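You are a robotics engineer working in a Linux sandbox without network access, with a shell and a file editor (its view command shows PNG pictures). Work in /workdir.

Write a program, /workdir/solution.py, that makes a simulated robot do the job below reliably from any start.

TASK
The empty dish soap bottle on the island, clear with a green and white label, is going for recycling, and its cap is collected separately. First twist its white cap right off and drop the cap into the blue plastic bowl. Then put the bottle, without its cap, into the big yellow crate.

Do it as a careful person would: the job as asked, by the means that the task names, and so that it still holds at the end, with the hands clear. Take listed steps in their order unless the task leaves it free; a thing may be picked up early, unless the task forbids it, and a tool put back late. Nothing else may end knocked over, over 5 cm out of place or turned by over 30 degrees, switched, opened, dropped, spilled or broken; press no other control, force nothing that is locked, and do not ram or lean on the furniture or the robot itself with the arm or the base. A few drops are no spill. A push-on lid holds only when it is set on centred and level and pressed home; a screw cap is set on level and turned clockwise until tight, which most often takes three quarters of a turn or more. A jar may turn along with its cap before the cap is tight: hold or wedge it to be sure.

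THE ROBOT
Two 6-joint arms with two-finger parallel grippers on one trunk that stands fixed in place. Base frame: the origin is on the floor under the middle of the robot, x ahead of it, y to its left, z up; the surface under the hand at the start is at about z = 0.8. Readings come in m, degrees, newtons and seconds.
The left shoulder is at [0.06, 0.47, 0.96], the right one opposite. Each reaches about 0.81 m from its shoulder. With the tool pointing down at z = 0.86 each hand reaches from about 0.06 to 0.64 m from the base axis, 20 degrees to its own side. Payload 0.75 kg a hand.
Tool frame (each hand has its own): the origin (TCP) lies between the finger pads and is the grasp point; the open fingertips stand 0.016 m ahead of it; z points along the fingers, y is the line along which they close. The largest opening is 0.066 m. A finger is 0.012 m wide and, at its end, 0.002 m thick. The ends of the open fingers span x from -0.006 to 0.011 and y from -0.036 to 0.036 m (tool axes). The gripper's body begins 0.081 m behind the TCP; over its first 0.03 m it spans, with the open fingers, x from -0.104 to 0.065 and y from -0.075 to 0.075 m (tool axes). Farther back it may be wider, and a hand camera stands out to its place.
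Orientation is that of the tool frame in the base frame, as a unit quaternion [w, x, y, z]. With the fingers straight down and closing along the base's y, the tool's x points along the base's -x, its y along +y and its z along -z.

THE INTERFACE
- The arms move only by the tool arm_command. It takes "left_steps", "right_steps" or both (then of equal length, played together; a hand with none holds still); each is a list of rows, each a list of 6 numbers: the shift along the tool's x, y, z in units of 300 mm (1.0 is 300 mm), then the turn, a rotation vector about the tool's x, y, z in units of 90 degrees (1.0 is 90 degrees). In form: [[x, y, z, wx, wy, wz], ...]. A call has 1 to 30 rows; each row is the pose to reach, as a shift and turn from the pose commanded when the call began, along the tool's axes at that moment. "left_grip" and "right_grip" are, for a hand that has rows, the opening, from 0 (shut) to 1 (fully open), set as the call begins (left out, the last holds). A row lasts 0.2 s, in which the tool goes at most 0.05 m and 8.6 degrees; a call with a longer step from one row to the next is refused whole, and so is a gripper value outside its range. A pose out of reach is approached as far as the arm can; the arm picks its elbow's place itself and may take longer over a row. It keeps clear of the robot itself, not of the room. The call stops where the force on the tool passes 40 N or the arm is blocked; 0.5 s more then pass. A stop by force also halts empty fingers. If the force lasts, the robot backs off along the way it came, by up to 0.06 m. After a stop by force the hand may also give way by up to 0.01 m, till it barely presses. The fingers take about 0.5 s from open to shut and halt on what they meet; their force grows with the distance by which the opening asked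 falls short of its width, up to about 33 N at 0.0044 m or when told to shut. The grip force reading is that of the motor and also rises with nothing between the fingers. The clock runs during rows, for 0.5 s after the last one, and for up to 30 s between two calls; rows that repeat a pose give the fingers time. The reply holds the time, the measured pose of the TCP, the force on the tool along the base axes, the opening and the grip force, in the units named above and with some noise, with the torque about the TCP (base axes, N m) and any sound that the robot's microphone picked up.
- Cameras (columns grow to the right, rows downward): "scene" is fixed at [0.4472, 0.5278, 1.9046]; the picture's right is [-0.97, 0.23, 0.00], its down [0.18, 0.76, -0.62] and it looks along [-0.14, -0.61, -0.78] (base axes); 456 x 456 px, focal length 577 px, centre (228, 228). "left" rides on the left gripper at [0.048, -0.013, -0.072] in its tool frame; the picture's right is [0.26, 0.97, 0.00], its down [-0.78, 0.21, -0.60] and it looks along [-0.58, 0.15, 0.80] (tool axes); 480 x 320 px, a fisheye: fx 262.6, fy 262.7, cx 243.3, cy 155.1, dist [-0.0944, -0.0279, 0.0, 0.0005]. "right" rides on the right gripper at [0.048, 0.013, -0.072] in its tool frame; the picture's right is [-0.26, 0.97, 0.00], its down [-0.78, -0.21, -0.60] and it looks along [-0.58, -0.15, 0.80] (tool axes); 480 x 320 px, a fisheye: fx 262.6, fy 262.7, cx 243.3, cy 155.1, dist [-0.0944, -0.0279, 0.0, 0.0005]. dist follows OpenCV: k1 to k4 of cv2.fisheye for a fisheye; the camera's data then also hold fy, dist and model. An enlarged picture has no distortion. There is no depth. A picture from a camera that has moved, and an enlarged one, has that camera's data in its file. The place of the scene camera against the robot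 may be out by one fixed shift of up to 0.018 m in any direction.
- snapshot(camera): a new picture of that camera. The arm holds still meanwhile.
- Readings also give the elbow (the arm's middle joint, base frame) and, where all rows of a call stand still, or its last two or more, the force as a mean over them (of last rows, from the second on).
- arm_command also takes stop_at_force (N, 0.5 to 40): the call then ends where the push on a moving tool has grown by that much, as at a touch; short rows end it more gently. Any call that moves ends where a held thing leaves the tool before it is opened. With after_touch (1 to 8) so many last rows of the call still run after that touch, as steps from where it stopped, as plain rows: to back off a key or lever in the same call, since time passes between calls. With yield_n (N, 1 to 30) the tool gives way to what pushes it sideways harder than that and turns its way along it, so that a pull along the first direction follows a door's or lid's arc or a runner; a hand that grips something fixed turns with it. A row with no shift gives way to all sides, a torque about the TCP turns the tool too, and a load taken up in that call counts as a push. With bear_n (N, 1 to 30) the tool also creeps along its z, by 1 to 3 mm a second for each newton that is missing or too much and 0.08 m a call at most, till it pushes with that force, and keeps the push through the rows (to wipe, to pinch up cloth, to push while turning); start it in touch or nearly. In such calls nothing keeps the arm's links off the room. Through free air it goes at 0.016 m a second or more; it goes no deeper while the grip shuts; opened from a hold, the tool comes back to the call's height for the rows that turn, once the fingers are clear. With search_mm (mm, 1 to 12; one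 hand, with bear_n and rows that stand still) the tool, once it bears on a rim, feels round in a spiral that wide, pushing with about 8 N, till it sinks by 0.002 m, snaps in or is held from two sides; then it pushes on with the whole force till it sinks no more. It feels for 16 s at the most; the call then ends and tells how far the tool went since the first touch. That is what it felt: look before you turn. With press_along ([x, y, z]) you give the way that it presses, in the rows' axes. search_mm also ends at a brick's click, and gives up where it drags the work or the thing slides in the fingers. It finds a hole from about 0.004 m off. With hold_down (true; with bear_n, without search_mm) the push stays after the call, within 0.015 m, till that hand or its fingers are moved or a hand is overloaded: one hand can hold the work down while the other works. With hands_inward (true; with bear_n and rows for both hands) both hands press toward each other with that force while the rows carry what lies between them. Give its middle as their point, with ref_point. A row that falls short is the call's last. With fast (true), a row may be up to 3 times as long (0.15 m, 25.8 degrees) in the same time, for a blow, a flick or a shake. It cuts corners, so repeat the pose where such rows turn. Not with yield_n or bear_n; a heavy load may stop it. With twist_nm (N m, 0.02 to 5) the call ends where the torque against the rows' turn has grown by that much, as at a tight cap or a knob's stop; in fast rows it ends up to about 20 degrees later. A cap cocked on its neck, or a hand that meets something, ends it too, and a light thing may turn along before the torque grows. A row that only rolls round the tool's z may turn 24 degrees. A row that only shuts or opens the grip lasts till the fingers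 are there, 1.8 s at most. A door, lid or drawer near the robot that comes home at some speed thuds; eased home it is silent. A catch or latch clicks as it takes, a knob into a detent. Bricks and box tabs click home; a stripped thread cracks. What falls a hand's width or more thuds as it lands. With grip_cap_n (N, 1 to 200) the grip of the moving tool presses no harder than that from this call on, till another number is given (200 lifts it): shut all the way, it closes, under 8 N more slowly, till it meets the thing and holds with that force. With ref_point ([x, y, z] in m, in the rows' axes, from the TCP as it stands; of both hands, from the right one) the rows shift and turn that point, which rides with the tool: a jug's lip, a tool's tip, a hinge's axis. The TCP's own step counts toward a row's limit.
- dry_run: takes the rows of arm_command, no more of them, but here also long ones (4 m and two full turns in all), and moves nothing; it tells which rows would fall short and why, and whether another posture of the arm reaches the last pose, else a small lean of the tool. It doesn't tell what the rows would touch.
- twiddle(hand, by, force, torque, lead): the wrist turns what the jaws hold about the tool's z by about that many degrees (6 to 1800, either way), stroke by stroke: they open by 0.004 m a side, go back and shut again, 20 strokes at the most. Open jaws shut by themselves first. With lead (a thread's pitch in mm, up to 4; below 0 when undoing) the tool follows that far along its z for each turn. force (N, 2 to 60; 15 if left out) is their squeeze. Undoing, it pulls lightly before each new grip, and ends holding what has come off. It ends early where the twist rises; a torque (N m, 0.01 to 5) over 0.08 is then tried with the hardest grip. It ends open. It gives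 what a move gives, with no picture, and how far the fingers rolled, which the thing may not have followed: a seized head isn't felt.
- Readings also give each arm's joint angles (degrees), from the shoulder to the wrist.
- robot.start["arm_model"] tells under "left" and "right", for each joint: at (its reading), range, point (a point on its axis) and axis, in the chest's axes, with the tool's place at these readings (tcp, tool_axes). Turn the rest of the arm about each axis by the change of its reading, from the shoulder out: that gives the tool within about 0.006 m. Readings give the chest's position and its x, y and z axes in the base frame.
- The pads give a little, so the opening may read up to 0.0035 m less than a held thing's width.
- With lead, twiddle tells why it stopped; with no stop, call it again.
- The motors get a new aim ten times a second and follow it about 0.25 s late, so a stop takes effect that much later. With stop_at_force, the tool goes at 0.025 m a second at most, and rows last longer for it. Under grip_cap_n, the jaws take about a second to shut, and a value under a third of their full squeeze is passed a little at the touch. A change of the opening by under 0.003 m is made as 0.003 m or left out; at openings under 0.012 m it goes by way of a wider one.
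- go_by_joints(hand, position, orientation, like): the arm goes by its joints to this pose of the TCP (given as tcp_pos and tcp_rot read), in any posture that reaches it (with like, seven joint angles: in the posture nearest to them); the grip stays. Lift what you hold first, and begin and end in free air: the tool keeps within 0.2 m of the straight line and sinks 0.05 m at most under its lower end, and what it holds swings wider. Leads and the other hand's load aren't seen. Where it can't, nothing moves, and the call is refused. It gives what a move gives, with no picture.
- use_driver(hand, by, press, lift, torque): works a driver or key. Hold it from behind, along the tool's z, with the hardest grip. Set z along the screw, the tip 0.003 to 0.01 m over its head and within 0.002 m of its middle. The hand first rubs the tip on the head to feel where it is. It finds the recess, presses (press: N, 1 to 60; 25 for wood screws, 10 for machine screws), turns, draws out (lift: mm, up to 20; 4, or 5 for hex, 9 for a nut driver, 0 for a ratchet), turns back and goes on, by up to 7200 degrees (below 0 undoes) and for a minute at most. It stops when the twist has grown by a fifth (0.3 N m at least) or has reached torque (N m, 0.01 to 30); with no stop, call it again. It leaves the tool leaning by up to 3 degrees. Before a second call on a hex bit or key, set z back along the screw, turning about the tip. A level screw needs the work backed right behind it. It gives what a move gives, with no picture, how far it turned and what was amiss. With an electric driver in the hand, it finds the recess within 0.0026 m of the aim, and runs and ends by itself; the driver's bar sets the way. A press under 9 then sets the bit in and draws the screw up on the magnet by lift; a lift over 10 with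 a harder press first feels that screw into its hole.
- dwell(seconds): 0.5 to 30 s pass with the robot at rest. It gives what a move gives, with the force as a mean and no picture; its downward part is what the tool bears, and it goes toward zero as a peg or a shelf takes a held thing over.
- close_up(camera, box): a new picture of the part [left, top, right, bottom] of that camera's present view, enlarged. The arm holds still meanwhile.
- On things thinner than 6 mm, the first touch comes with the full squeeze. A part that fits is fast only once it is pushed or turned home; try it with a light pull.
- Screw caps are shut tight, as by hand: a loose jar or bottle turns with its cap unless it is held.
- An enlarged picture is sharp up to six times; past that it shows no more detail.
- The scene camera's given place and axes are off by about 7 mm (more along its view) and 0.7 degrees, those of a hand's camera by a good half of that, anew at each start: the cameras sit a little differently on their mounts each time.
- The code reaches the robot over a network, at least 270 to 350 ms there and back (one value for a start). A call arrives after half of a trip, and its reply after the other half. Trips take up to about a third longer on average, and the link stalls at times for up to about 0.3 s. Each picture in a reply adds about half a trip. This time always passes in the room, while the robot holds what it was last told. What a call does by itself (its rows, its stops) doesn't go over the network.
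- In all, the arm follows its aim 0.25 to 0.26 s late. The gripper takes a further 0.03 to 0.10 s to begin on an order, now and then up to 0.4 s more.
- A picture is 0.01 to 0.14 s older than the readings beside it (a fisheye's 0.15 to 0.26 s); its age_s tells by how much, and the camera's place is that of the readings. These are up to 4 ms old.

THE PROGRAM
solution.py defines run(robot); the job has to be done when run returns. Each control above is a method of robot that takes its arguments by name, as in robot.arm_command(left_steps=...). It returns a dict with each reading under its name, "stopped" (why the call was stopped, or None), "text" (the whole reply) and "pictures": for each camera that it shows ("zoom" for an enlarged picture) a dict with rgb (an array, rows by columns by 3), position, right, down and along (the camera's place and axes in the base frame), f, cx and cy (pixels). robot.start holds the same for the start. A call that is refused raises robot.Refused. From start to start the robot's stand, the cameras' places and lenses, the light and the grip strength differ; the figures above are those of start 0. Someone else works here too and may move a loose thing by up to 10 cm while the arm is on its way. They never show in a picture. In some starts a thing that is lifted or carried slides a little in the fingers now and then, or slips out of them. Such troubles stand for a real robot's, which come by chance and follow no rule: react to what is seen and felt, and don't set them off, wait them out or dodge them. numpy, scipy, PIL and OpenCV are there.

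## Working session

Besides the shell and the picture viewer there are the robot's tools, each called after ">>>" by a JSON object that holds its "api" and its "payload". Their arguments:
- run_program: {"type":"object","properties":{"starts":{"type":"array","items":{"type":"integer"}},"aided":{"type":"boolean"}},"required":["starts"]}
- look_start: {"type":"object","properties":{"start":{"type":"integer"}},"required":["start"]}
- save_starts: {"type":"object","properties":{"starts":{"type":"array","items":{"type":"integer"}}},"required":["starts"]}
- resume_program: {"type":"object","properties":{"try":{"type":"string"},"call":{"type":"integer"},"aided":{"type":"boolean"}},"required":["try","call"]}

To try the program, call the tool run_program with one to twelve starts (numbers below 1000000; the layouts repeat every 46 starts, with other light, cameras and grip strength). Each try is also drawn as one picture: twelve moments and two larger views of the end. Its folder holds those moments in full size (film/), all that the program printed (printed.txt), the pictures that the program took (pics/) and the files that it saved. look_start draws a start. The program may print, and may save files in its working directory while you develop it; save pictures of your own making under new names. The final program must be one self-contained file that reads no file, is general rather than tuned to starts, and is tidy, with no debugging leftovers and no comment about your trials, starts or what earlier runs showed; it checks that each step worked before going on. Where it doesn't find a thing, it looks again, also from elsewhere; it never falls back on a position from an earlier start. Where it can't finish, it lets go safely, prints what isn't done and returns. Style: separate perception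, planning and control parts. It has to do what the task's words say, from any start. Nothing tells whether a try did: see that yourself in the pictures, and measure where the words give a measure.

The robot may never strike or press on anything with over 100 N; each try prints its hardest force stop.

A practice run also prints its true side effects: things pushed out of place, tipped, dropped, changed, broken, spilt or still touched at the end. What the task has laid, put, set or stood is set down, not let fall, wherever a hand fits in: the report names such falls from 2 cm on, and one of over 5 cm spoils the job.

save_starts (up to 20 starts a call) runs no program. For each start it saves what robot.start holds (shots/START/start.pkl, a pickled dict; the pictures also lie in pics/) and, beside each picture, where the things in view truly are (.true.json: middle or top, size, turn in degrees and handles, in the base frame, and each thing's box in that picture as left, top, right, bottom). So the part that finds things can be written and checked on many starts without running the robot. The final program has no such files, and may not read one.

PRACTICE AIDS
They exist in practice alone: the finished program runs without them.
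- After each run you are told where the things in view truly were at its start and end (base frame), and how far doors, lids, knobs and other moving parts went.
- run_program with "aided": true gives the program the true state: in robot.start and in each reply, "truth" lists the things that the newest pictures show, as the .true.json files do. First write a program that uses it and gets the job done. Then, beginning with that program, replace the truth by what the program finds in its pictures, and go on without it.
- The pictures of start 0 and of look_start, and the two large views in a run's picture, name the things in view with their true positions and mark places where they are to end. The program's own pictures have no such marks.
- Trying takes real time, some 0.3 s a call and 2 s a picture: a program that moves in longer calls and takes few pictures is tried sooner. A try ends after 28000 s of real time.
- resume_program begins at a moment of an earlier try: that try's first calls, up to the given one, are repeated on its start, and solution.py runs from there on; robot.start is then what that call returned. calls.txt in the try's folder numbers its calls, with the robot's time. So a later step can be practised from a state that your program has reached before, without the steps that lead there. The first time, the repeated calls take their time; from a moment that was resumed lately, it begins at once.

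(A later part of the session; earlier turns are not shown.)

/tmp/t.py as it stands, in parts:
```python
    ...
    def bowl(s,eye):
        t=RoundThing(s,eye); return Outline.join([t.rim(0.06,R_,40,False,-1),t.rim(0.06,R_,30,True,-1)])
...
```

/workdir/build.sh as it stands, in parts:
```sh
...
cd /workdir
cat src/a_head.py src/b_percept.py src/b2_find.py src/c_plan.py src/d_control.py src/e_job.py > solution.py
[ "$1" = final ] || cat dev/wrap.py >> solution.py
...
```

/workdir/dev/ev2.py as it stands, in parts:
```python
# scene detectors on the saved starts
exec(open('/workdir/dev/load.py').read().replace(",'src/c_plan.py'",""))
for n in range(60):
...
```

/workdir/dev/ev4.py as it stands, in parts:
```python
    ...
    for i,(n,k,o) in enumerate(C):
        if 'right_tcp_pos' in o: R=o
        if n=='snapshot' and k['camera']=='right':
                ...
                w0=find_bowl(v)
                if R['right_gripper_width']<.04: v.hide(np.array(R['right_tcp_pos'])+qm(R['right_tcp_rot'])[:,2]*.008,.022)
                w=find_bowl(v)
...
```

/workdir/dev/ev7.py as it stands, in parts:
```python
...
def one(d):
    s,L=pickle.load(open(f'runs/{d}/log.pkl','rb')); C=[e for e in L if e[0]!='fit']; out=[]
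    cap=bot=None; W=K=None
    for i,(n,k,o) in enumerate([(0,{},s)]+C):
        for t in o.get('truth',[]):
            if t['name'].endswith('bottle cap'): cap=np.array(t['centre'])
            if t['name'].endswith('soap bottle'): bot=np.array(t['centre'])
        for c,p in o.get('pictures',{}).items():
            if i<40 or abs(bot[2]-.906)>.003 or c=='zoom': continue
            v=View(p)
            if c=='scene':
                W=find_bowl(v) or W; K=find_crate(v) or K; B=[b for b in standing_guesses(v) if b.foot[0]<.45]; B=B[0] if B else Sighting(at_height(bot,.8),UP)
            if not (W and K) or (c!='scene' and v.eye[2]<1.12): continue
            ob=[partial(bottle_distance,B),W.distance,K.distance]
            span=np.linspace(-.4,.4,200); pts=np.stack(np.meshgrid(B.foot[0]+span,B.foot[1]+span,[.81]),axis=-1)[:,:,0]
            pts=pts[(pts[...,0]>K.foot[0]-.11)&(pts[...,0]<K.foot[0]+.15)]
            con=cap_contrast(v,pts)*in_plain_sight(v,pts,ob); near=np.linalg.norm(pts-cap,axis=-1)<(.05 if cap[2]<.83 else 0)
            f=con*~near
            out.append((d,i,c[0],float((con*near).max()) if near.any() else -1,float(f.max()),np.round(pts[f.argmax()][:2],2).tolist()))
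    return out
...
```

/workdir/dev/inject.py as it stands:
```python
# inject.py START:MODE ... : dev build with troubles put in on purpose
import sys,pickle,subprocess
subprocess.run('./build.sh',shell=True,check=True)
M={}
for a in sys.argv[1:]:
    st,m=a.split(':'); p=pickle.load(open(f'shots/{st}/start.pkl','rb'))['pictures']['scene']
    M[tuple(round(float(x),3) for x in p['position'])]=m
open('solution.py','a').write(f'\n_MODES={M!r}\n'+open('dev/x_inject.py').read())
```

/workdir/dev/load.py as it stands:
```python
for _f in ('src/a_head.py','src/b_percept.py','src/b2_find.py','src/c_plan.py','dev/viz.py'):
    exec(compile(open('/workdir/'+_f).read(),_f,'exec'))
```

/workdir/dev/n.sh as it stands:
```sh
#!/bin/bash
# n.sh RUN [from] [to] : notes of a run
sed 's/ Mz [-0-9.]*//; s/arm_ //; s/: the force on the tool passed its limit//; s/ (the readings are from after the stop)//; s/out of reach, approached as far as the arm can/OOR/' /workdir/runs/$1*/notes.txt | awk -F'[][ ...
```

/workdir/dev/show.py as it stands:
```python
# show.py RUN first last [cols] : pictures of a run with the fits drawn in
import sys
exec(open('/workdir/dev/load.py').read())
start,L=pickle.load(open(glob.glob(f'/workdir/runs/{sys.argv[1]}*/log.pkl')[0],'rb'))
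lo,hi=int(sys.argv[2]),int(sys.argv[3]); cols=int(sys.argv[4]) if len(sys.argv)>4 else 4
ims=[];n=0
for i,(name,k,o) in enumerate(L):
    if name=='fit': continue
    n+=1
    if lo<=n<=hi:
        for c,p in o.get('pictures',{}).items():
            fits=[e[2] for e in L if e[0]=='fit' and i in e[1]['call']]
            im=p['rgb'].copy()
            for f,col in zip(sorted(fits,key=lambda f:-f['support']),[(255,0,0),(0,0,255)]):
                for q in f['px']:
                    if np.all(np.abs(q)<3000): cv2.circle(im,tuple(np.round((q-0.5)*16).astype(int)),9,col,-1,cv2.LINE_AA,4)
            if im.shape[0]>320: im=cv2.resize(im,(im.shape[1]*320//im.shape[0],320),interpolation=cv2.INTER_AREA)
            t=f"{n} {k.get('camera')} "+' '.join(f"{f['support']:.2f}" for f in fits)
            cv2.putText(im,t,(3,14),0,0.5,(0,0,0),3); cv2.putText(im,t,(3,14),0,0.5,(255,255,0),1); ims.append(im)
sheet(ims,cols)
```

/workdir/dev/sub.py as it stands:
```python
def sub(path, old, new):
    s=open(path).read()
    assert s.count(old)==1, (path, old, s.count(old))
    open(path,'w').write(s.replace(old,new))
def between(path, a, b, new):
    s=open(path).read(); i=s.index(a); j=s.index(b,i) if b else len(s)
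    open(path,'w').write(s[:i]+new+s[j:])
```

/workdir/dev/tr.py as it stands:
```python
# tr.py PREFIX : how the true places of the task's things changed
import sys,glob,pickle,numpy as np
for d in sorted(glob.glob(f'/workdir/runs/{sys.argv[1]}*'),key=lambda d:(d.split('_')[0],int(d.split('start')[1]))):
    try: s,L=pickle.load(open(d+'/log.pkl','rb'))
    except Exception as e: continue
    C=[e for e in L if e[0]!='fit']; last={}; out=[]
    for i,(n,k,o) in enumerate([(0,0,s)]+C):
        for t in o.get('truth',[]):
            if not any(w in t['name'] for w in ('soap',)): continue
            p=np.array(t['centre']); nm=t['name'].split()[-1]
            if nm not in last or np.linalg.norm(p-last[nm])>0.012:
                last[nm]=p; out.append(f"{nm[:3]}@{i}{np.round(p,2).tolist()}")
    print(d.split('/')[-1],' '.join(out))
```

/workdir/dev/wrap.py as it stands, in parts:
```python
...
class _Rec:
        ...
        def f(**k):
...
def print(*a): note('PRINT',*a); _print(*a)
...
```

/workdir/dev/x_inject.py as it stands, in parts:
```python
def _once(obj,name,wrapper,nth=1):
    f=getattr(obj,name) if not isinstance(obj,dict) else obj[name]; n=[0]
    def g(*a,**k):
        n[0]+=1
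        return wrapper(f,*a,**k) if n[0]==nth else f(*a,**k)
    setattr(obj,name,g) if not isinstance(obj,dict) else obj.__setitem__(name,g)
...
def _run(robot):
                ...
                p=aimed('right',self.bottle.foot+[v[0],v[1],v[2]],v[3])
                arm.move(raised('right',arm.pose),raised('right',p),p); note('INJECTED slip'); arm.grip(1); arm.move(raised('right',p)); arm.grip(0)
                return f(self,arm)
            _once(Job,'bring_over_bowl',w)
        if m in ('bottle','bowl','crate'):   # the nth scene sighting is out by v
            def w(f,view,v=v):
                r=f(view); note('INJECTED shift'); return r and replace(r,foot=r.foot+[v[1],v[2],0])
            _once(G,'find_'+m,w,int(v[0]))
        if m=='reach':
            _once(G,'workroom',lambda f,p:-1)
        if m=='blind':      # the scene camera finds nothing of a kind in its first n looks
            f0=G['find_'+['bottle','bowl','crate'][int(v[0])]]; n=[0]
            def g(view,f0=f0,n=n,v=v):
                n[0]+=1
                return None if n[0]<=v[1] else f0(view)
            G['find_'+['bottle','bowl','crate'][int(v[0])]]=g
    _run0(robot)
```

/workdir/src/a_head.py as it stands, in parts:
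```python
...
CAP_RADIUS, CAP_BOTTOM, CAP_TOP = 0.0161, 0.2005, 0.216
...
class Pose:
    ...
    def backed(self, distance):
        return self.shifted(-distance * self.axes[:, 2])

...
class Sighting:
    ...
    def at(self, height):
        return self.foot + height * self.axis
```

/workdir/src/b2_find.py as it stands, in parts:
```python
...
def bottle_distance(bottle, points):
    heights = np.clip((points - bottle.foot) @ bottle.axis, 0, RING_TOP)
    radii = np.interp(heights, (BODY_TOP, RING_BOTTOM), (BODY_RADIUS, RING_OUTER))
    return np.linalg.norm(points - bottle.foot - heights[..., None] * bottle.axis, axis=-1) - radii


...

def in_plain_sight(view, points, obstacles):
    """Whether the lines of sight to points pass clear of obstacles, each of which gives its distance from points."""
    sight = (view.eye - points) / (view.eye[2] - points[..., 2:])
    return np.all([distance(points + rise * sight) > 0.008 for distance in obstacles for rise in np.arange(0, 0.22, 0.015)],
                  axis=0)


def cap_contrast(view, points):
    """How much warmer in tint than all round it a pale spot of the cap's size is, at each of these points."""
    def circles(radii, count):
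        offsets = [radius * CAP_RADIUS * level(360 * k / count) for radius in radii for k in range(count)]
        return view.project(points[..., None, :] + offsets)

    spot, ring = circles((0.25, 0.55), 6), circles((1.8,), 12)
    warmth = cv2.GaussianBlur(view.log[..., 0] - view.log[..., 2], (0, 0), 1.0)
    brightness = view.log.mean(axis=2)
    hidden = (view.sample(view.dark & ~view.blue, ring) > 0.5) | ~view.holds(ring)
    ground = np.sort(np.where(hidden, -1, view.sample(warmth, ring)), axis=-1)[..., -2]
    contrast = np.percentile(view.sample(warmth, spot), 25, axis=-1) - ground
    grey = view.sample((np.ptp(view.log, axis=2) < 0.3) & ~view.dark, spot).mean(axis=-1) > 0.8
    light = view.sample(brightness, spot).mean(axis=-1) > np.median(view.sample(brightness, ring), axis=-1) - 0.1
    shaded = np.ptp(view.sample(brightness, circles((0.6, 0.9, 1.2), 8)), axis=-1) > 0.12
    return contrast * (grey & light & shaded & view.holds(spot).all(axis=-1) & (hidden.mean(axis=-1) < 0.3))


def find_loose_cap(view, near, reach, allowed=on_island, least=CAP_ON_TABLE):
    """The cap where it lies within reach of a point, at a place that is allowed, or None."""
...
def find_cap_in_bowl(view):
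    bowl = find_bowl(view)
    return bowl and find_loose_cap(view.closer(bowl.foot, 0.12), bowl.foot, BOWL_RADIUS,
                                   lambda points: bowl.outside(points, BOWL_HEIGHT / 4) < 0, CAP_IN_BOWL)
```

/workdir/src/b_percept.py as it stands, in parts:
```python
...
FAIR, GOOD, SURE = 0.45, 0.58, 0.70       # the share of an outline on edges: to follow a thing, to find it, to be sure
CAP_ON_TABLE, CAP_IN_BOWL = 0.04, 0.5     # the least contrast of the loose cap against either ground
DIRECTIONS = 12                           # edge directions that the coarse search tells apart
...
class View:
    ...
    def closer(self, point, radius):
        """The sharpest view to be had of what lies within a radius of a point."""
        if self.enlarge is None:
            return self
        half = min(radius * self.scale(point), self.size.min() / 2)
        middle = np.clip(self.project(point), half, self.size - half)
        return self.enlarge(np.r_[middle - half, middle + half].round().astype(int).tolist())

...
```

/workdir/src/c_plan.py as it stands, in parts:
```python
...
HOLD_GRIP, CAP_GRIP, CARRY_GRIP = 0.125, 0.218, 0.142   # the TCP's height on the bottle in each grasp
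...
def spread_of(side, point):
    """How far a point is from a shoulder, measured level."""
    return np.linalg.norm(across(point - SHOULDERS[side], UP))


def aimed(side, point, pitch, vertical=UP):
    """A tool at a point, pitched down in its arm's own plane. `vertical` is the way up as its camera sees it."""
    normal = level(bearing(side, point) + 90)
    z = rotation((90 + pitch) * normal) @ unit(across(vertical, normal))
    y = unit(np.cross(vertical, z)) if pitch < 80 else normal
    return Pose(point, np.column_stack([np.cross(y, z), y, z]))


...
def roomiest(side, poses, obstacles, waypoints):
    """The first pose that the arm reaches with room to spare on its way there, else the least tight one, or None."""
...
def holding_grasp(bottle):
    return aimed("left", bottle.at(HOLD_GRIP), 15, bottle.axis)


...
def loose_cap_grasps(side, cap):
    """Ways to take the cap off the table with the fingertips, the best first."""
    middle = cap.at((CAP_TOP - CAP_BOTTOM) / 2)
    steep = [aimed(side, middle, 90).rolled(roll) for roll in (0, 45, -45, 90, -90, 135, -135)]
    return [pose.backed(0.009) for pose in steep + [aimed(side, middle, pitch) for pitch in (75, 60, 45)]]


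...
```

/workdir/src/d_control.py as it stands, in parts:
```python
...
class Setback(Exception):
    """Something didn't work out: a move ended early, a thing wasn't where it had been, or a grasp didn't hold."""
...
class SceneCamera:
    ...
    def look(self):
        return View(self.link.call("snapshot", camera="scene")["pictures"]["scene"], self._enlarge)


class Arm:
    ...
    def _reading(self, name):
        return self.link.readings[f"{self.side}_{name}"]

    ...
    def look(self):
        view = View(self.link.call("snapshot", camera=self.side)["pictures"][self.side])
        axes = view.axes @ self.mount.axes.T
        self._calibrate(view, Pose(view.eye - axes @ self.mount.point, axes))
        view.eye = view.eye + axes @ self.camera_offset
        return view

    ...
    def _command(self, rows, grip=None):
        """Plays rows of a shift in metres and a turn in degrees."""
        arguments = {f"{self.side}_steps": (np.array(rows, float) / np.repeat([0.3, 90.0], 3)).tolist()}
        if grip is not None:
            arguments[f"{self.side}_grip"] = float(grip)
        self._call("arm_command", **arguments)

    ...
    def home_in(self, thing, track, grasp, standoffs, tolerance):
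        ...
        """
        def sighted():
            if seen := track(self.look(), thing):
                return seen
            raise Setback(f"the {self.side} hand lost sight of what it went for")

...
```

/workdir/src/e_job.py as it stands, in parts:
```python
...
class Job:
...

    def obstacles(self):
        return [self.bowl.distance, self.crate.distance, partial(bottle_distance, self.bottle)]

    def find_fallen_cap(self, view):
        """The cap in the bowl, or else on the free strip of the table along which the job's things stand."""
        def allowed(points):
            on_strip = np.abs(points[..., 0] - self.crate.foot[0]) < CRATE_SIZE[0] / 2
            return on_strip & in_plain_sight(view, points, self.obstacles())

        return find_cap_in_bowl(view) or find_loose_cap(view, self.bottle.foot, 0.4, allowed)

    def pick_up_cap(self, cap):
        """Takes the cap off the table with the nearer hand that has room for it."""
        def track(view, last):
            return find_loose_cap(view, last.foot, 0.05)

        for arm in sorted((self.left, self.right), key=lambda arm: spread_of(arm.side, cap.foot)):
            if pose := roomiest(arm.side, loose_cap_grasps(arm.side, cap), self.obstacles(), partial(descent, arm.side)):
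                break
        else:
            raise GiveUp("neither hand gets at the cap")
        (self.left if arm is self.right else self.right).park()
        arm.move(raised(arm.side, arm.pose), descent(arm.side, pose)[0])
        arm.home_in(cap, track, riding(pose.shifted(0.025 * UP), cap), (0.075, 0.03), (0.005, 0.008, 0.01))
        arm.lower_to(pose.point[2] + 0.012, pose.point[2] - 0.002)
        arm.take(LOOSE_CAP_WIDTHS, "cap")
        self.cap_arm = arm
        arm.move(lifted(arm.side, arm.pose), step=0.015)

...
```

```bash
cd /workdir && python3 - <<'EOF'
exec(open('dev/sub.py').read())
between('src/b2_find.py','def in_plain_sight(','def cap_contrast(','''def beside_bottle(view, points, bottle):
    """Whether the lines of sight to points pass well clear of the bottle."""
    sight = (view.eye - points) / (view.eye[2] - points[..., 2:])
    return np.all([bottle_distance(bottle, points + rise * sight) > 0.02 for rise in np.arange(0, CAP_TOP, 0.015)], axis=0)


''')
sub('src/b_percept.py','= 0.04, 0.5 ','= 0.02, 0.5 ')
between('src/e_job.py','    def obstacles(self):','    def pick_up_cap(','''    def find_fallen_cap(self, view):
        """The cap in the bowl, or else on the free strip of the table along which the job's things stand."""
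        def allowed(points):
            return (np.abs(points[..., 0] - self.crate.foot[0] - 0.02) < 0.13) & beside_bottle(view, points, self.bottle)

        foot = self.bottle.foot
        return find_cap_in_bowl(view) or find_loose_cap(view.closer(foot, 0.3), foot, 0.4, allowed)

''')
sub('src/e_job.py','''        for arm in sorted((self.left, self.right), key=lambda arm: spread_of(arm.side, cap.foot)):
            if pose := roomiest(arm.side, loose_cap_grasps(arm.side, cap), self.obstacles(), partial(descent, arm.side)):''','''        obstacles = [self.bowl.distance, self.crate.distance, partial(bottle_distance, self.bottle)]
        for arm in sorted((self.left, self.right), key=lambda arm: spread_of(arm.side, cap.foot)):
            if pose := roomiest(arm.side, loose_cap_grasps(arm.side, cap), obstacles, partial(descent, arm.side)):''')
sub('dev/ev7.py','in_plain_sight(v,pts,ob)','beside_bottle(v,pts,B)')
EOF
python3 dev/ev7.py; python3 dev/inject.py 19:cslip,0.05,0.08,0.06,75 23:cslip,0.09,0.0,0.05,60 28:cslip,0.12,0.10,0.05,60
```

```text
016_start18 s-0.000 r-0.000 r-0.000 r-0.000
016_start20 s0.050 r0.000 r0.019 r-0.000
016_start22 s-0.000 r0.000 r0.002 r-0.000
016_start29 s0.002 r-0.000 r0.049 r0.052
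018_start19 s0.024 s0.024 s0.023 s0.025 s0.028 r-0.000
019_start19 s0.012 s0.017 s0.018 s0.016 r0.000 r-0.000 r-0.000 l-0.000 l-0.000 l-0.000 s0.021 s0.015 r-0.000
019_start23 s0.036 s0.039 s0.039 s0.036 r0.039 r0.031 r-0.000 l0.032 l-0.000 l0.034 s0.037 s0.038 r-0.000
019_start26 s0.599 s0.596 r0.005
017_start9 s0.000 s0.000 r-0.000
false 67 [('016_start29', 54, 'r', 0.018, [0.35, -0.07]), ('016_start29', 48, 's', 0.017, [0.3, 0.01]), ('016_start29', 50, 'r', 0.016, [0.32, 0.07]), ('018_start19', 65, 's', 0.009, [0.51, -0.18]), ('016_start24', 56, 'r', 0.008, [0.27, -0.03]), ('017_start9', 62, 'r', 0.007, [0.49, -0.09]), ('016_start29', 52, 'r', 0.007, [0.44, 0.05]), ('016_start18', 54, 'r', 0.006, [0.34, 0.23]), ('019_start23', 89, 's', 0.006, [0.54, -0.03]), ('016_start24', 52, 'r', 0.006, [0.44, -0.22])]
```

>>> {"api": "run_program", "payload": {"starts": [19,23,28], "aided": true}}

```text
start 19: the program ran to its end; ended at 185 s after 119 calls; force stops 0; side effects: none; picture: runs/020_start19/film.png
truly, at the start (base frame, m): dish soap bottle middle [0.37, -0.1, 0.906], turned -90.0 degrees; recycling crate middle [0.4, -0.45, 0.885], turned -90.0 degrees; dish soap bottle cap middle [0.37, -0.1, 1.008], turned -90.0 degrees; coffee mill crank middle [0.642, 0.327, 0.95], turned to 0.0 degrees (shut 0.0, open 360.0)
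truly, at the end (base frame, m): dish soap bottle middle [0.432, -0.442, 0.919], turned -133.0 degrees; recycling crate middle [0.4, -0.45, 0.885], turned -90.0 degrees; coffee mill crank middle [0.642, 0.327, 0.95], turned to 0.0 degrees (shut 0.0, open 360.0); orange half middle [0.605, -0.505, 0.824], turned -90.0 degrees; squeezed orange peel middle [0.585, -0.365, 0.816], turned -90.0 degrees
truly, parts that move: coffee mill crank turns from 0 (shut) to 360 (open) degrees: 0 at the start, 0 to 0 on the way, 0 at the end; juicer arm turns from -70 (shut) to 0 (open) degrees: -70 at the start, -70 to -70 on the way, -70 at the end; juicer reamer turns from 0 (shut) to 360 (open) degrees: -0 at the start, -0 to -0 on the way, -0 at the end; blender speed dial turns from 0 (shut) to 100 (open) degrees: 0 at the start, 0 to 0 on the way, 0 at the end; blender rotor turns from 0 (shut) to 360 (open) degrees: 0 at the start, 0 to 0 on the way, 0 at the end
Setback: the right hand doesn't have the cap.
Gave up dropping the cap into the bowl, because the cap is nowhere to be seen.
Not done: dropping the cap into the bowl.

start 23: the program ran to its end; ended at 240 s after 163 calls; force stops 0; side effects: none; picture: runs/020_start23/film.png
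truly, at the start (base frame, m): dish soap bottle middle [0.37, -0.1, 0.906], turned -90.0 degrees; recycling crate middle [0.4, -0.45, 0.885], turned -90.0 degrees; dish soap bottle cap middle [0.37, -0.1, 1.008], turned -90.0 degrees; coffee mill crank middle [0.642, 0.328, 0.95], turned to 0.0 degrees (shut 0.0, open 360.0)
truly, at the end (base frame, m): dish soap bottle middle [0.397, -0.466, 0.919], turned -140.0 degrees; recycling crate middle [0.4, -0.45, 0.885], turned -90.0 degrees; coffee mill crank middle [0.642, 0.328, 0.95], turned to 0.0 degrees (shut 0.0, open 360.0); orange half middle [0.605, -0.505, 0.824], turned -90.0 degrees; squeezed orange peel middle [0.585, -0.365, 0.816], turned -90.0 degrees
truly, parts that move: coffee mill crank turns from 0 (shut) to 360 (open) degrees: 0 at the start, 0 to 0 on the way, 0 at the end; juicer arm turns from -70 (shut) to 0 (open) degrees: -70 at the start, -70 to -70 on the way, -70 at the end; blender speed dial turns from 0 (shut) to 100 (open) degrees: 0 at the start, 0 to 0 on the way, 0 at the end; juicer reamer turns from 0 (shut) to 360 (open) degrees: -0 at the start, -0 to -0 on the way, -0 at the end; blender rotor turns from 0 (shut) to 360 (open) degrees: 0 at the start, 0 to 0 on the way, 0 at the end
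Setback: the right hand doesn't have the cap.
Setback: the cap isn't to be seen in the bowl.
The cap is in the bowl and the bottle is in the crate.

start 28: the program ran to its end; ended at 408 s after 284 calls; force stops 0; side effects: none; picture: runs/020_start28/film.png
truly, at the start (base frame, m): dish soap bottle middle [0.37, -0.15, 0.906], turned -90.0 degrees; recycling crate middle [0.4, -0.5, 0.885], turned -90.0 degrees; dish soap bottle cap middle [0.37, -0.15, 1.008], turned -90.0 degrees; squeezed orange peel middle [0.585, -0.415, 0.816], turned -90.0 degrees; coffee mill crank middle [0.642, 0.278, 0.95], turned to 0.0 degrees (shut 0.0, open 360.0); orange half middle [0.605, -0.555, 0.824], turned -90.0 degrees
truly, at the end (base frame, m): dish soap bottle middle [0.358, -0.535, 0.841], turned -175.0 degrees; recycling crate middle [0.4, -0.5, 0.885], turned -90.0 degrees; dish soap bottle cap middle [0.366, -0.639, 0.841], turned 5.0 degrees; coffee mill crank middle [0.642, 0.278, 0.95], turned to 0.0 degrees (shut 0.0, open 360.0); squeezed orange peel middle [0.585, -0.415, 0.816], turned -90.0 degrees; orange half middle [0.605, -0.555, 0.824], turned -90.0 degrees
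truly, parts that move: coffee mill crank turns from 0 (shut) to 360 (open) degrees: 0 at the start, 0 to 0 on the way, 0 at the end; juicer reamer turns from 0 (shut) to 360 (open) degrees: -0 at the start, -0 to -0 on the way, -0 at the end; blender speed dial turns from 0 (shut) to 100 (open) degrees: 0 at the start, 0 to 0 on the way, 0 at the end
Setback: the right hand doesn't have the cap.
Setback: the left hand lost sight of what it went for.
Setback: the left hand lost sight of what it went for.
Setback: the left hand lost sight of what it went for.
Setback: the left hand lost sight of what it went for.
Setback: the left hand lost sight of what it went for.
Gave up dropping the cap into the bowl, because there were too many setbacks.
Not done: dropping the cap into the bowl.
```

```bash
cd /workdir && python3 dev/sum.py 020; python3 dev/tr.py 020_start28 | cut -c1-900; W=190 dev/n.sh 020_start28 17 62
```

```text
020_start19 119c minsup capp0.61,capp0.62,capp0.64 w[30, 0, 53] F23 OOR[114]
020_start23 163c minsup capp0.62,capp0.63,capp0.65 w[30, 0, 53] F33
020_start28 284c minsup open0.18,capp0.20,capp0.22 w[30, 0, 52] F39 [41]
020_start28 bot@0[0.37, -0.15, 0.91] cap@0[0.37, -0.15, 1.01] cap@34[0.35, -0.15, 1.01] cap@36[0.39, -0.16, 1.01] bot@38[0.38, -0.14, 0.91] bot@41[0.42, -0.2, 0.83] cap@41[0.5, -0.26, 0.83] bot@266[0.41, -0.2, 0.85] cap@266[0.5, -0.26, 0.84] bot@267[0.42, -0.2, 0.87] cap@267[0.5, -0.26, 0.87] bot@268[0.42, -0.2, 1.08] cap@268[0.5, -0.26, 1.08] bot@269[0.37, -0.53, 1.08] cap@269[0.38, -0.64, 1.07] bot@271[0.37, -0.54, 0.93] cap@271[0.38, -0.64, 0.93] bot@272[0.37, -0.54, 0.9] cap@272[0.38, -0.64, 0.9] bot@273[0.37, -0.54, 0.88] cap@273[0.38, -0.64, 0.88] bot@275[0.37, -0.54, 0.86] cap@275[0.38, -0.64, 0.86] bot@278[0.37, -0.53, 0.85] cap@278[0.38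, -0.64, 0.85] bot@281[0.36, -0.54, 0.84] cap@281[0.37, -0.64, 0.84]
[17]    fit capped_bottle at [ 0.3633 -0.1619  0.9403] moved [0.6 0.5 0.7] axis [-0.7  1.8] sup 0.52 tool [-0.2  0.9 -1.1]
[18] l t=25.0 n 1 {'left_grip': 0.0} [0.3635, -0.164, 0.9398] F [-8.2, 15.4, 1.9] w 0.0506 31.7 q [64, 43, 77, 1, -16, 0]  
[19] r t=27.8 n 10  [0.3329, -0.1943, 1.0965] F [-9.8, -10.2, -7.8] w 0.066 0.0 q [46, 6, 75, 0, 99, 1]  
[20]      T right bottle [0.372, -0.15, 0.907] 0; cap [0.372, -0.15, 1.009] 0
[20]    fit capped_bottle at [ 0.3672 -0.1488  1.0235] moved [ 3.7 13.6  7.5] axis [-6.8 -7.8] sup 0.69 tool [-56.9   7.9  72.9]
[20]    fit capped_bottle at [ 0.3708 -0.1459  1.02  ] moved [  7.5 -10.3   4. ] axis [-0.1 -3.2] sup 0.78 tool [-61.5   7.4  76.3]
[21] r t=31.4 n 3  [0.3552, -0.1647, 1.0766] F [-11.6, -11.5, -5.7] w 0.066 0.0 q [46, 13, 70, 1, 96, 0]  
[22] r t=32.7 n 2  [0.3714, -0.1477, 1.0626] F [-12.6, -11.2, -6.1] w 0.066 0.0 q [45, 16, 68, 2, 93, -1]  
[23]    fit capped_bottle at [ 0.3683 -0.1456  1.0179] moved [-2.5  0.3 -2.1] axis [-1.7 -4.6] sup 0.67 tool [ 2.8  1.9 44.9]
[24] r t=34.8 n 2  [0.3761, -0.1456, 1.0344] F [11.7, 7.7, 11.4] w 0.0656 0.1 q [45, 16, 73, 2, 87, -2]  
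[25] r t=35.9 n 1  [0.3738, -0.1503, 1.0278] F [14.3, 2.4, 16.7] w 0.0649 0.0 q [45, 13, 79, 2, 82, -1]  
[26]    fit capped_bottle at [ 0.3678 -0.1475  1.0169] moved [-0.5 -1.9 -1. ] axis [-3.7 -5.2] sup 0.68 tool [ 2.1  6.1 10.4]
[27] r t=38.5 n 4  [0.3711, -0.1518, 1.0273] F [15.3, -0.8, 21.7] w 0.0642 0.1 q [45, 12, 81, 1, 80, 0]  
[28]      T right bottle [0.37, -0.151, 0.907] 1; cap [0.368, -0.152, 1.009] 1
[28]    fit capped_bottle at [ 0.3644 -0.149   1.0174] moved [-3.4 -1.5  0.5] axis [-4.2 -5.6] sup 0.67 tool [3.  6.6 9.7]
[29] r t=41.0 n 4  [0.3683, -0.1529, 1.0269] F [16.8, -3.6, 27.7] w 0.0636 0.1 q [46, 11, 83, 0, 79, 0]  
[30]      T right bottle [0.368, -0.152, 0.907] 2; cap [0.366, -0.153, 1.009] 2
[30]    fit capped_bottle at [ 0.3622 -0.15    1.0174] moved [-2.2 -1.  -0. ] axis [-4.6 -5.9] sup 0.74 tool [2.9 6.3 9. ]
[31] r t=43.5 n 4  [0.366, -0.1539, 1.0248] F [20.0, -5.4, 32.9] w 0.0627 0.0 q [46, 10, 84, 0, 77, 0]  
[32]      T right cap [0.364, -0.154, 1.009] 2
[32]    fit capped_bottle at [ 0.3603 -0.1508  1.0175] moved [-1.9 -0.8  0.1] axis [-5.  -6.1] sup 0.75 tool [2.1 6.  6.8]
[33] r t=46.1 n 1 {'right_grip': 0.0} [0.3603, -0.1497, 1.0144] F [10.6, -3.0, 20.6] w 0.0299 32.5 q [47, 11, 85, 0, 77, -2]  
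[34] r t=49.2 n 11  [0.3551, -0.1435, 1.0166] F [5.9, -2.2, 16.5] w 0.0297 32.0 q [48, 11, 85, 1, 77, -161]  
[35] r t=50.5 n 1 {'right_grip': 0.66} [0.3584, -0.1476, 1.0137] F [9.3, -5.4, 13.0] w 0.0418 0.0 q [47, 11, 85, 0, 77, -160]  
[36] r t=54.1 n 14  [0.3399, -0.135, 1.0024] F [-3.8, 0.4, 3.8] w 0.0431 0.2 q [49, 12, 85, 2, 78, 158]  
[37] r t=55.4 n 1 {'right_grip': 0.0} [0.3434, -0.1377, 1.0023] F [-3.6, -3.0, 1.3] w 0.0 23.0 q [49, 12, 85, 2, 78, 158]  
[37] PRINT Setback: the right hand doesn't have the cap.
[38] r t=56.8 n 1 {'right_grip': 1.0} [0.3394, -0.1345, 1.0023] F [-7.1, -1.7, 1.5] w 0.0653 0.1 q [49, 12, 85, 2, 78, 158]  
[39] r t=59.0 n 6  [0.3422, -0.1421, 1.0685] F [-4.1, -2.8, -8.1] w 0.066 0.0 q [48, 12, 72, 2, 92, 159]  
[40] r t=65.5 n 28  [0.3211, -0.4746, 1.1613] F [10.6, 0.0, 7.1] w 0.066 0.1 q [-2, -22, 93, 2, 99, -1]  
[41] l t=66.8 n 1 {'left_grip': 1.0} [0.3653, -0.1635, 0.9354] F [0.2, 0.6, 1.8] w 0.066 0.0 q [64, 44, 76, 2, -16, -1]  heard: thud
[42] l t=68.9 n 6  [0.3305, -0.0958, 0.9397] F [7.2, -16.2, -5.1] w 0.066 0.0 q [65, 31, 99, 1, -24, 0]  
[43] go_b l t=71.3 n 0  [0.2869, -0.0065, 1.0237] F [-0.8, -0.6, -9.0] w 0.066 0.0 q [65, 13, 86, 0, 49, 0]  
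[44] l t=72.6 n 2  [0.2865, -0.0059, 1.0492] F [-0.4, -1.5, -7.4] w 0.066 0.1 q [64, 11, 85, 0, 49, 0]  
[45] l t=77.5 n 20  [0.3259, 0.4754, 1.1593] F [10.2, -0.7, 8.8] w 0.066 0.1 q [-4, -21, 93, 3, 98, -3]  
[46]      T scene bottle [0.416, -0.198, 0.829] 90; cap [0.5, -0.26, 0.829] 90
[46]    find_bowl (array([0.3738, 0.0606]), -3, '', '')
[47]    find_crate (array([ 0.3711, -0.5235]), 1, '', '')
[49]    fit capped_bottle at [ 0.3742 -0.1719  0.8958] moved [ 14.6  -1.6 -14.2] axis [-0.2  2.1] sup 0.24 
[49]    fit open_bottle at [ 0.3816 -0.1681  0.8896] moved [ 21.9   2.2 -20.4] axis [ 1.5 -0.9] sup 0.35 
[50]    fit capped_bottle at [ 0.3427 -0.1769  0.8244] moved [-6.4 -9.1 -5.1] axis [-50.   26.9] sup 0.38 
[50]    fit open_bottle at [ 0.3437 -0.1763  0.8253] moved [-5.3 -8.6 -4.2] axis [-50.4  26.1] sup 0.31 
[51]    fit capped_bottle at [ 0.3803 -0.1694  0.8485] moved [ 5.3 10.4 19. ] axis [ 46.  -34.2] sup 0.71 
[51]    fit open_bottle at [ 0.3775 -0.1727  0.8446] moved [ 2.5  7.1 15.1] axis [ 46.  -34.2] sup 0.84 
[51]    find_bottle (array([ 0.3095, -0.1438]), 0, array([ 0.8022, -0.597 ,  0.    ]), False)
[52]    find_bowl (array([0.3737, 0.0608]), -3, '', '')
[54]    fit capped_bottle at [ 0.3773 -0.1682  0.8994] moved [ 17.6   1.9 -10.6] axis [0.2 2.7] sup 0.24 
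[54]    fit open_bottle at [ 0.3764 -0.1736  0.884 ] moved [ 16.8  -3.4 -26. ] axis [ 0.1 -2.2] sup 0.37 
[55]    fit capped_bottle at [ 0.3439 -0.1761  0.8255] moved [-5.1 -8.5 -4. ] axis [-50.3  26.3] sup 0.38 
[55]    fit open_bottle at [ 0.3432 -0.177   0.8246] moved [-5.8 -9.5 -4.9] axis [-50.5  25.8] sup 0.31 
[56]    fit capped_bottle at [ 0.3821 -0.1671  0.8509] moved [ 7.1 12.6 21.4] axis [ 45.9 -34.2] sup 0.71 
[56]    fit open_bottle at [ 0.3776 -0.1726  0.8447] moved [ 2.6  7.  15.2] axis [ 45.9 -34.2] sup 0.83 
[56]    find_bottle (array([ 0.3095, -0.1439]), 0, array([ 0.8019, -0.5974,  0.    ]), False)
[57]    find_bowl (array([0.3736, 0.0605]), 10, '', '')
[58]    find_loose_cap None
[59]    find_loose_cap None
[60] r t=92.9 n 2  [0.3186, -0.4706, 1.161] F [3.8, -1.2, 5.2] w 0.066 0.0 q [0, -23, 94, 0, 99, 0]  
[61] l t=94.2 n 2  [0.3216, 0.4713, 1.1604] F [7.3, 1.1, 3.6] w 0.066 0.0 q [0, -22, 93, 0, 99, 0]  
[62]    find_bowl (array([0.3735, 0.0607]), -3, '', '')
```

```bash
cd /workdir && W=190 dev/n.sh 020_start28 1 17 | grep -v "T " ; python3 dev/show.py 020_start28 8 32 4; ls runs/020_start28/film
```

```text
[1]    find_bowl (array([0.3735, 0.0605]), -3, '', '')
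[2]    find_crate (array([ 0.3703, -0.5234]), 1, '', '')
[4]    fit capped_bottle at [ 0.3604 -0.1433  0.9282] moved [12.2 14.7 18.2] axis [0.1 0.2] sup 0.86 
[4]    fit open_bottle at [ 0.3603 -0.1432  0.9283] moved [12.1 14.7 18.3] axis [-0.4  0.2] sup 0.70 
[4]    find_bottle (array([ 0.3451, -0.1607]), 0, array([0., 0., 1.]), True)
[5] l t=8.7 n 21  [0.2704, 0.0039, 1.0233] F [3.2, -7.1, 4.2] w 0.066 0.1 q [66, 6, 99, -1, 34, 0]  
[6]    fit capped_bottle at [ 0.3614 -0.1613  0.9419] moved [16.3 -0.6 16.9] axis [-1.1  3.1] sup 0.85 tool [-88.7  15.  184. ]
[7] go_b l t=12.1 n 0  [0.3103, -0.0552, 0.9626] F [-0.1, -3.0, 5.7] w 0.066 0.1 q [65, 23, 111, 0, -32, 0]  
[8]    fit capped_bottle at [ 0.355  -0.1577  0.9405] moved [-6.4  3.7 -1.3] axis [-0.8  1.8] sup 0.89 tool [ -2.1  -1.9 113.8]
[9] l t=14.3 n 2  [0.3176, -0.073, 0.9546] F [-5.0, 13.7, 2.8] w 0.066 0.1 q [65, 26, 106, 0, -29, 0]  
[10] l t=15.4 n 1  [0.325, -0.0908, 0.9573] F [-6.7, 13.1, 2.2] w 0.066 0.2 q [65, 28, 101, 0, -27, 1]  
[11]    fit capped_bottle at [ 0.3619 -0.1628  0.9399] moved [ 6.9 -5.1 -0.6] axis [-0.5  1.4] sup 0.80 tool [-0.9  3.7 82.2]
[12] l t=17.6 n 2  [0.3361, -0.1136, 0.9524] F [-6.4, 13.9, 3.0] w 0.066 0.0 q [65, 33, 94, 0, -24, 0]  
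[13] l t=18.6 n 1  [0.3437, -0.1295, 0.9487] F [-7.0, 13.6, 2.8] w 0.066 0.1 q [65, 36, 89, -1, -22, 0]  
[14]    fit capped_bottle at [ 0.3627 -0.1624  0.9396] moved [ 0.8  0.3 -0.3] axis [-0.2  1.3] sup 0.84 tool [ 0.7  3.8 38.7]
[15] l t=20.8 n 2  [0.3553, -0.1493, 0.9434] F [-8.6, 16.4, 3.1] w 0.066 0.0 q [64, 40, 82, 0, -19, 0]  
[16] l t=21.9 n 1  [0.3632, -0.1622, 0.9394] F [-7.2, 16.7, 3.0] w 0.066 0.0 q [64, 43, 77, 1, -16, 0]  
[17]    fit capped_bottle at [ 0.3633 -0.1619  0.9403] moved [0.6 0.5 0.7] axis [-0.7  1.8] sup 0.52 tool [-0.2  0.9 -1.1]
00_0s.png
01_21s.png
02_71s.png
03_85s.png
04_122s.png
05_173s.png
06_207s.png
07_269s.png
08_296s.png
09_322s.png
10_376s.png
11_408s.png
```

View /workdir/pics/a.png

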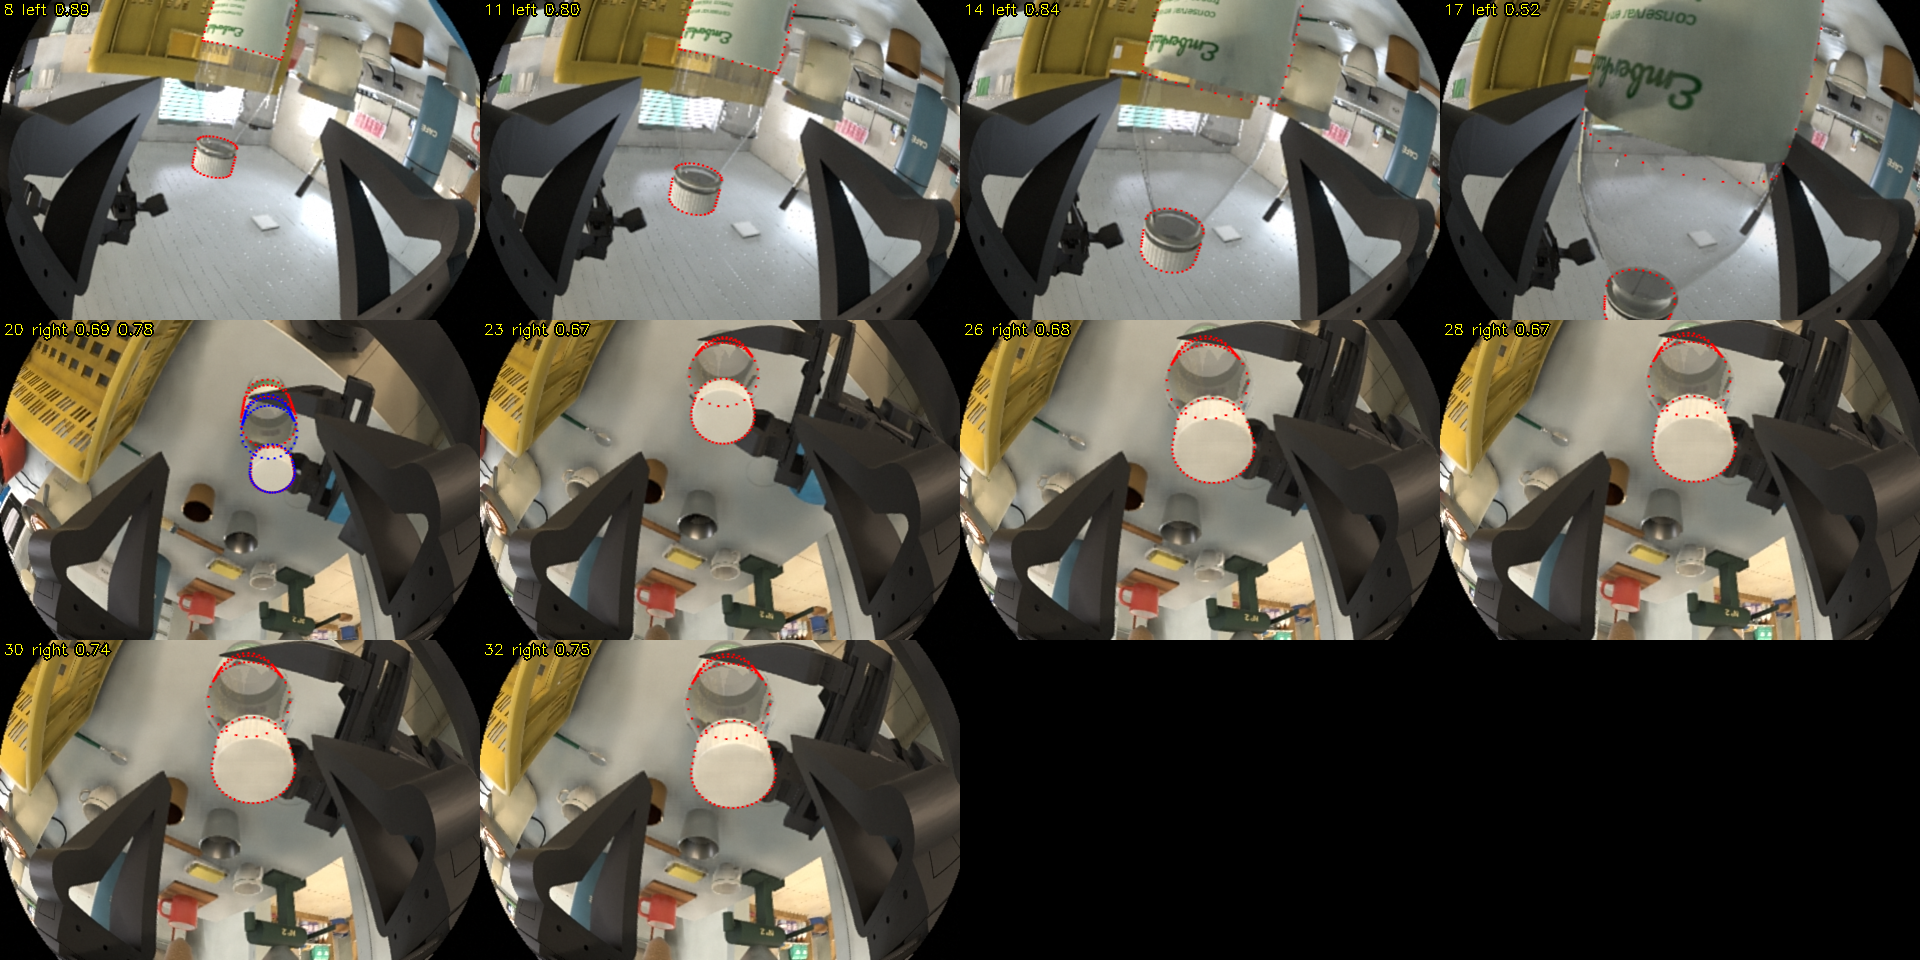

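```bash
cd /workdir && python3 - <<'EOF'
import glob,pickle,numpy as np
# how near the two hands came in earlier runs: least opening and most upward force while the open right hand is at the cap
for d in sorted(glob.glob('runs/01[4-9]*')):
    s,L=pickle.load(open(d+'/log.pkl','rb')); C=[e[2] for e in L if e[0]=='arm_command']
    R=[o for o in C if o['left_grip_force']>15 and o['right_gripper_width']>.06 and o['right_tcp_pos'][2]<1.045]
    if R: print(d[5:].replace('_start','/'),f"{min(o['right_gripper_width'] for o in R)*1000:.1f} {max(o['right_wrist_force'][2] for o in R):.0f}",end=' | ')
exec(open('dev/sub.py').read())
sub('src/c_plan.py','''    return aimed("left", bottle.at(HOLD_GRIP), 15, bottle.axis)''','''    """The left hand is nearly level and holds with its fingertips, which keeps its body clear of the right hand."""
    return aimed("left", bottle.at(HOLD_GRIP), 7, bottle.axis).backed(0.004)''')
sub('src/d_control.py','''        def sighted():
            if seen''','''        def sighted():
            if self._reading("wrist_force")[2] > 20:
                raise Setback(f"the {self.side} hand met something on its way down")
            if seen''')
sub('dev/x_inject.py',"        if m=='reach':","""        if m=='peek':
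            def w(f,self,held):
                self.scene.look().closer(self.bottle.at(0.2),0.16); return f(self,held)
            _once(Job,'unscrew',w)
        if m=='reach':""")
EOF
python3 dev/inject.py 28:peek 30:peek 31:peek 32:peek
```

```text
014/10 66.0 8 | 014/11 66.0 6 | 014/12 66.0 10 | 014/13 66.0 8 | 014/14 65.9 7 | 014/15 65.9 9 | 014/16 66.0 7 | 014/17 65.5 9 | 014/7 66.0 7 | 014/8 66.0 8 | 014/9 66.0 9 | 015/5 66.0 7 | 015/7 66.0 6 | 015/9 66.0 8 | 016/18 66.1 5 | 016/20 65.8 8 | 016/22 66.0 6 | 016/24 66.0 8 | 016/27 66.0 7 | 016/29 65.9 6 | 017/19 65.5 10 | 017/21 65.9 6 | 017/9 66.0 7 | 018/19 65.9 8 | 018/21 65.9 7 | 018/23 65.9 7 | 018/9 66.0 9 | 019/19 65.1 11 | 019/21 65.9 6 | 019/23 65.9 7 | 019/26 66.0 6 | 019/9 66.0 10 | 
```

>>> {"api": "run_program", "payload": {"starts": [28,30,31,32], "aided": true}}

```text
start 28: the program ran to its end; ended at 136 s after 88 calls; force stops 0; side effects: none; picture: runs/021_start28/film.png
truly, at the start (base frame, m): dish soap bottle middle [0.37, -0.15, 0.906], turned -90.0 degrees; recycling crate middle [0.4, -0.5, 0.885], turned -90.0 degrees; dish soap bottle cap middle [0.37, -0.15, 1.008], turned -90.0 degrees; squeezed orange peel middle [0.585, -0.415, 0.816], turned -90.0 degrees; coffee mill crank middle [0.642, 0.278, 0.95], turned to 0.0 degrees (shut 0.0, open 360.0); orange half middle [0.605, -0.555, 0.824], turned -90.0 degrees
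truly, at the end (base frame, m): dish soap bottle middle [0.396, -0.524, 0.919], turned -146.0 degrees; recycling crate middle [0.4, -0.5, 0.885], turned -90.0 degrees; coffee mill crank middle [0.642, 0.278, 0.95], turned to 0.0 degrees (shut 0.0, open 360.0); squeezed orange peel middle [0.585, -0.415, 0.816], turned -90.0 degrees
truly, parts that move: coffee mill crank turns from 0 (shut) to 360 (open) degrees: 0 at the start, 0 to 0 on the way, 0 at the end; blender speed dial turns from 0 (shut) to 100 (open) degrees: 0 at the start, 0 to 0 on the way, 0 at the end; juicer reamer turns from 0 (shut) to 360 (open) degrees: -0 at the start, -0 to -0 on the way, -0 at the end
The cap is in the bowl and the bottle is in the crate.

start 30: the program ran to its end; ended at 141 s after 90 calls; force stops 0; side effects: none; picture: runs/021_start30/film.png
truly, at the start (base frame, m): dish soap bottle middle [0.37, -0.15, 0.906], turned -90.0 degrees; recycling crate middle [0.4, -0.5, 0.885], turned -90.0 degrees; dish soap bottle cap middle [0.37, -0.15, 1.008], turned -90.0 degrees; coffee mill crank middle [0.642, 0.277, 0.95], turned to 0.0 degrees (shut 0.0, open 360.0); squeezed orange peel middle [0.585, -0.415, 0.816], turned -90.0 degrees
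truly, at the end (base frame, m): dish soap bottle middle [0.389, -0.518, 0.919], turned -145.0 degrees; recycling crate middle [0.4, -0.5, 0.885], turned -90.0 degrees; coffee mill crank middle [0.642, 0.277, 0.95], turned to 0.0 degrees (shut 0.0, open 360.0); squeezed orange peel middle [0.585, -0.415, 0.816], turned -90.0 degrees
truly, parts that move: coffee mill crank turns from 0 (shut) to 360 (open) degrees: 0 at the start, 0 to 0 on the way, 0 at the end; juicer reamer turns from 0 (shut) to 360 (open) degrees: -0 at the start, -0 to -0 on the way, -0 at the end
The cap is in the bowl and the bottle is in the crate.

start 31: the program ran to its end; ended at 138 s after 93 calls; force stops 0; side effects: none; picture: runs/021_start31/film.png
truly, at the start (base frame, m): dish soap bottle middle [0.37, -0.1, 0.906], turned -90.0 degrees; recycling crate middle [0.4, -0.45, 0.885], turned -90.0 degrees; dish soap bottle cap middle [0.37, -0.1, 1.008], turned -90.0 degrees; coffee mill crank middle [0.642, 0.327, 0.95], turned to 0.0 degrees (shut 0.0, open 360.0); squeezed orange peel middle [0.585, -0.365, 0.816], turned -90.0 degrees
truly, at the end (base frame, m): dish soap bottle middle [0.415, -0.431, 0.919], turned -133.0 degrees; recycling crate middle [0.4, -0.45, 0.885], turned -90.0 degrees; orange half middle [0.605, -0.505, 0.824], turned -90.0 degrees; squeezed orange peel middle [0.585, -0.365, 0.816], turned -90.0 degrees
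truly, parts that move: coffee mill crank turns from 0 (shut) to 360 (open) degrees: 0 at the start, 0 to 0 on the way, 0 at the end; juicer arm turns from -70 (shut) to 0 (open) degrees: -70 at the start, -70 to -70 on the way, -70 at the end; blender speed dial turns from 0 (shut) to 100 (open) degrees: 0 at the start, 0 to 0 on the way, 0 at the end
The cap is in the bowl and the bottle is in the crate.

start 32: the program ran to its end; ended at 139 s after 90 calls; force stops 0; side effects: none; picture: runs/021_start32/film.png
truly, at the start (base frame, m): dish soap bottle middle [0.37, -0.15, 0.906], turned -90.0 degrees; recycling crate middle [0.4, -0.5, 0.885], turned -90.0 degrees; dish soap bottle cap middle [0.37, -0.15, 1.008], turned -90.0 degrees; coffee mill crank middle [0.642, 0.278, 0.95], turned to 0.0 degrees (shut 0.0, open 360.0); squeezed orange peel middle [0.585, -0.415, 0.816], turned -90.0 degrees
truly, at the end (base frame, m): dish soap bottle middle [0.387, -0.54, 0.919], turned -148.0 degrees; recycling crate middle [0.4, -0.5, 0.885], turned -90.0 degrees; coffee mill crank middle [0.642, 0.278, 0.95], turned to 0.0 degrees (shut 0.0, open 360.0); squeezed orange peel middle [0.585, -0.415, 0.816], turned -90.0 degrees
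truly, parts that move: coffee mill crank turns from 0 (shut) to 360 (open) degrees: 0 at the start, 0 to 0 on the way, 0 at the end; juicer reamer turns from 0 (shut) to 360 (open) degrees: -0 at the start, -0 to -0 on the way, -0 at the end
The cap is in the bowl and the bottle is in the crate.
```

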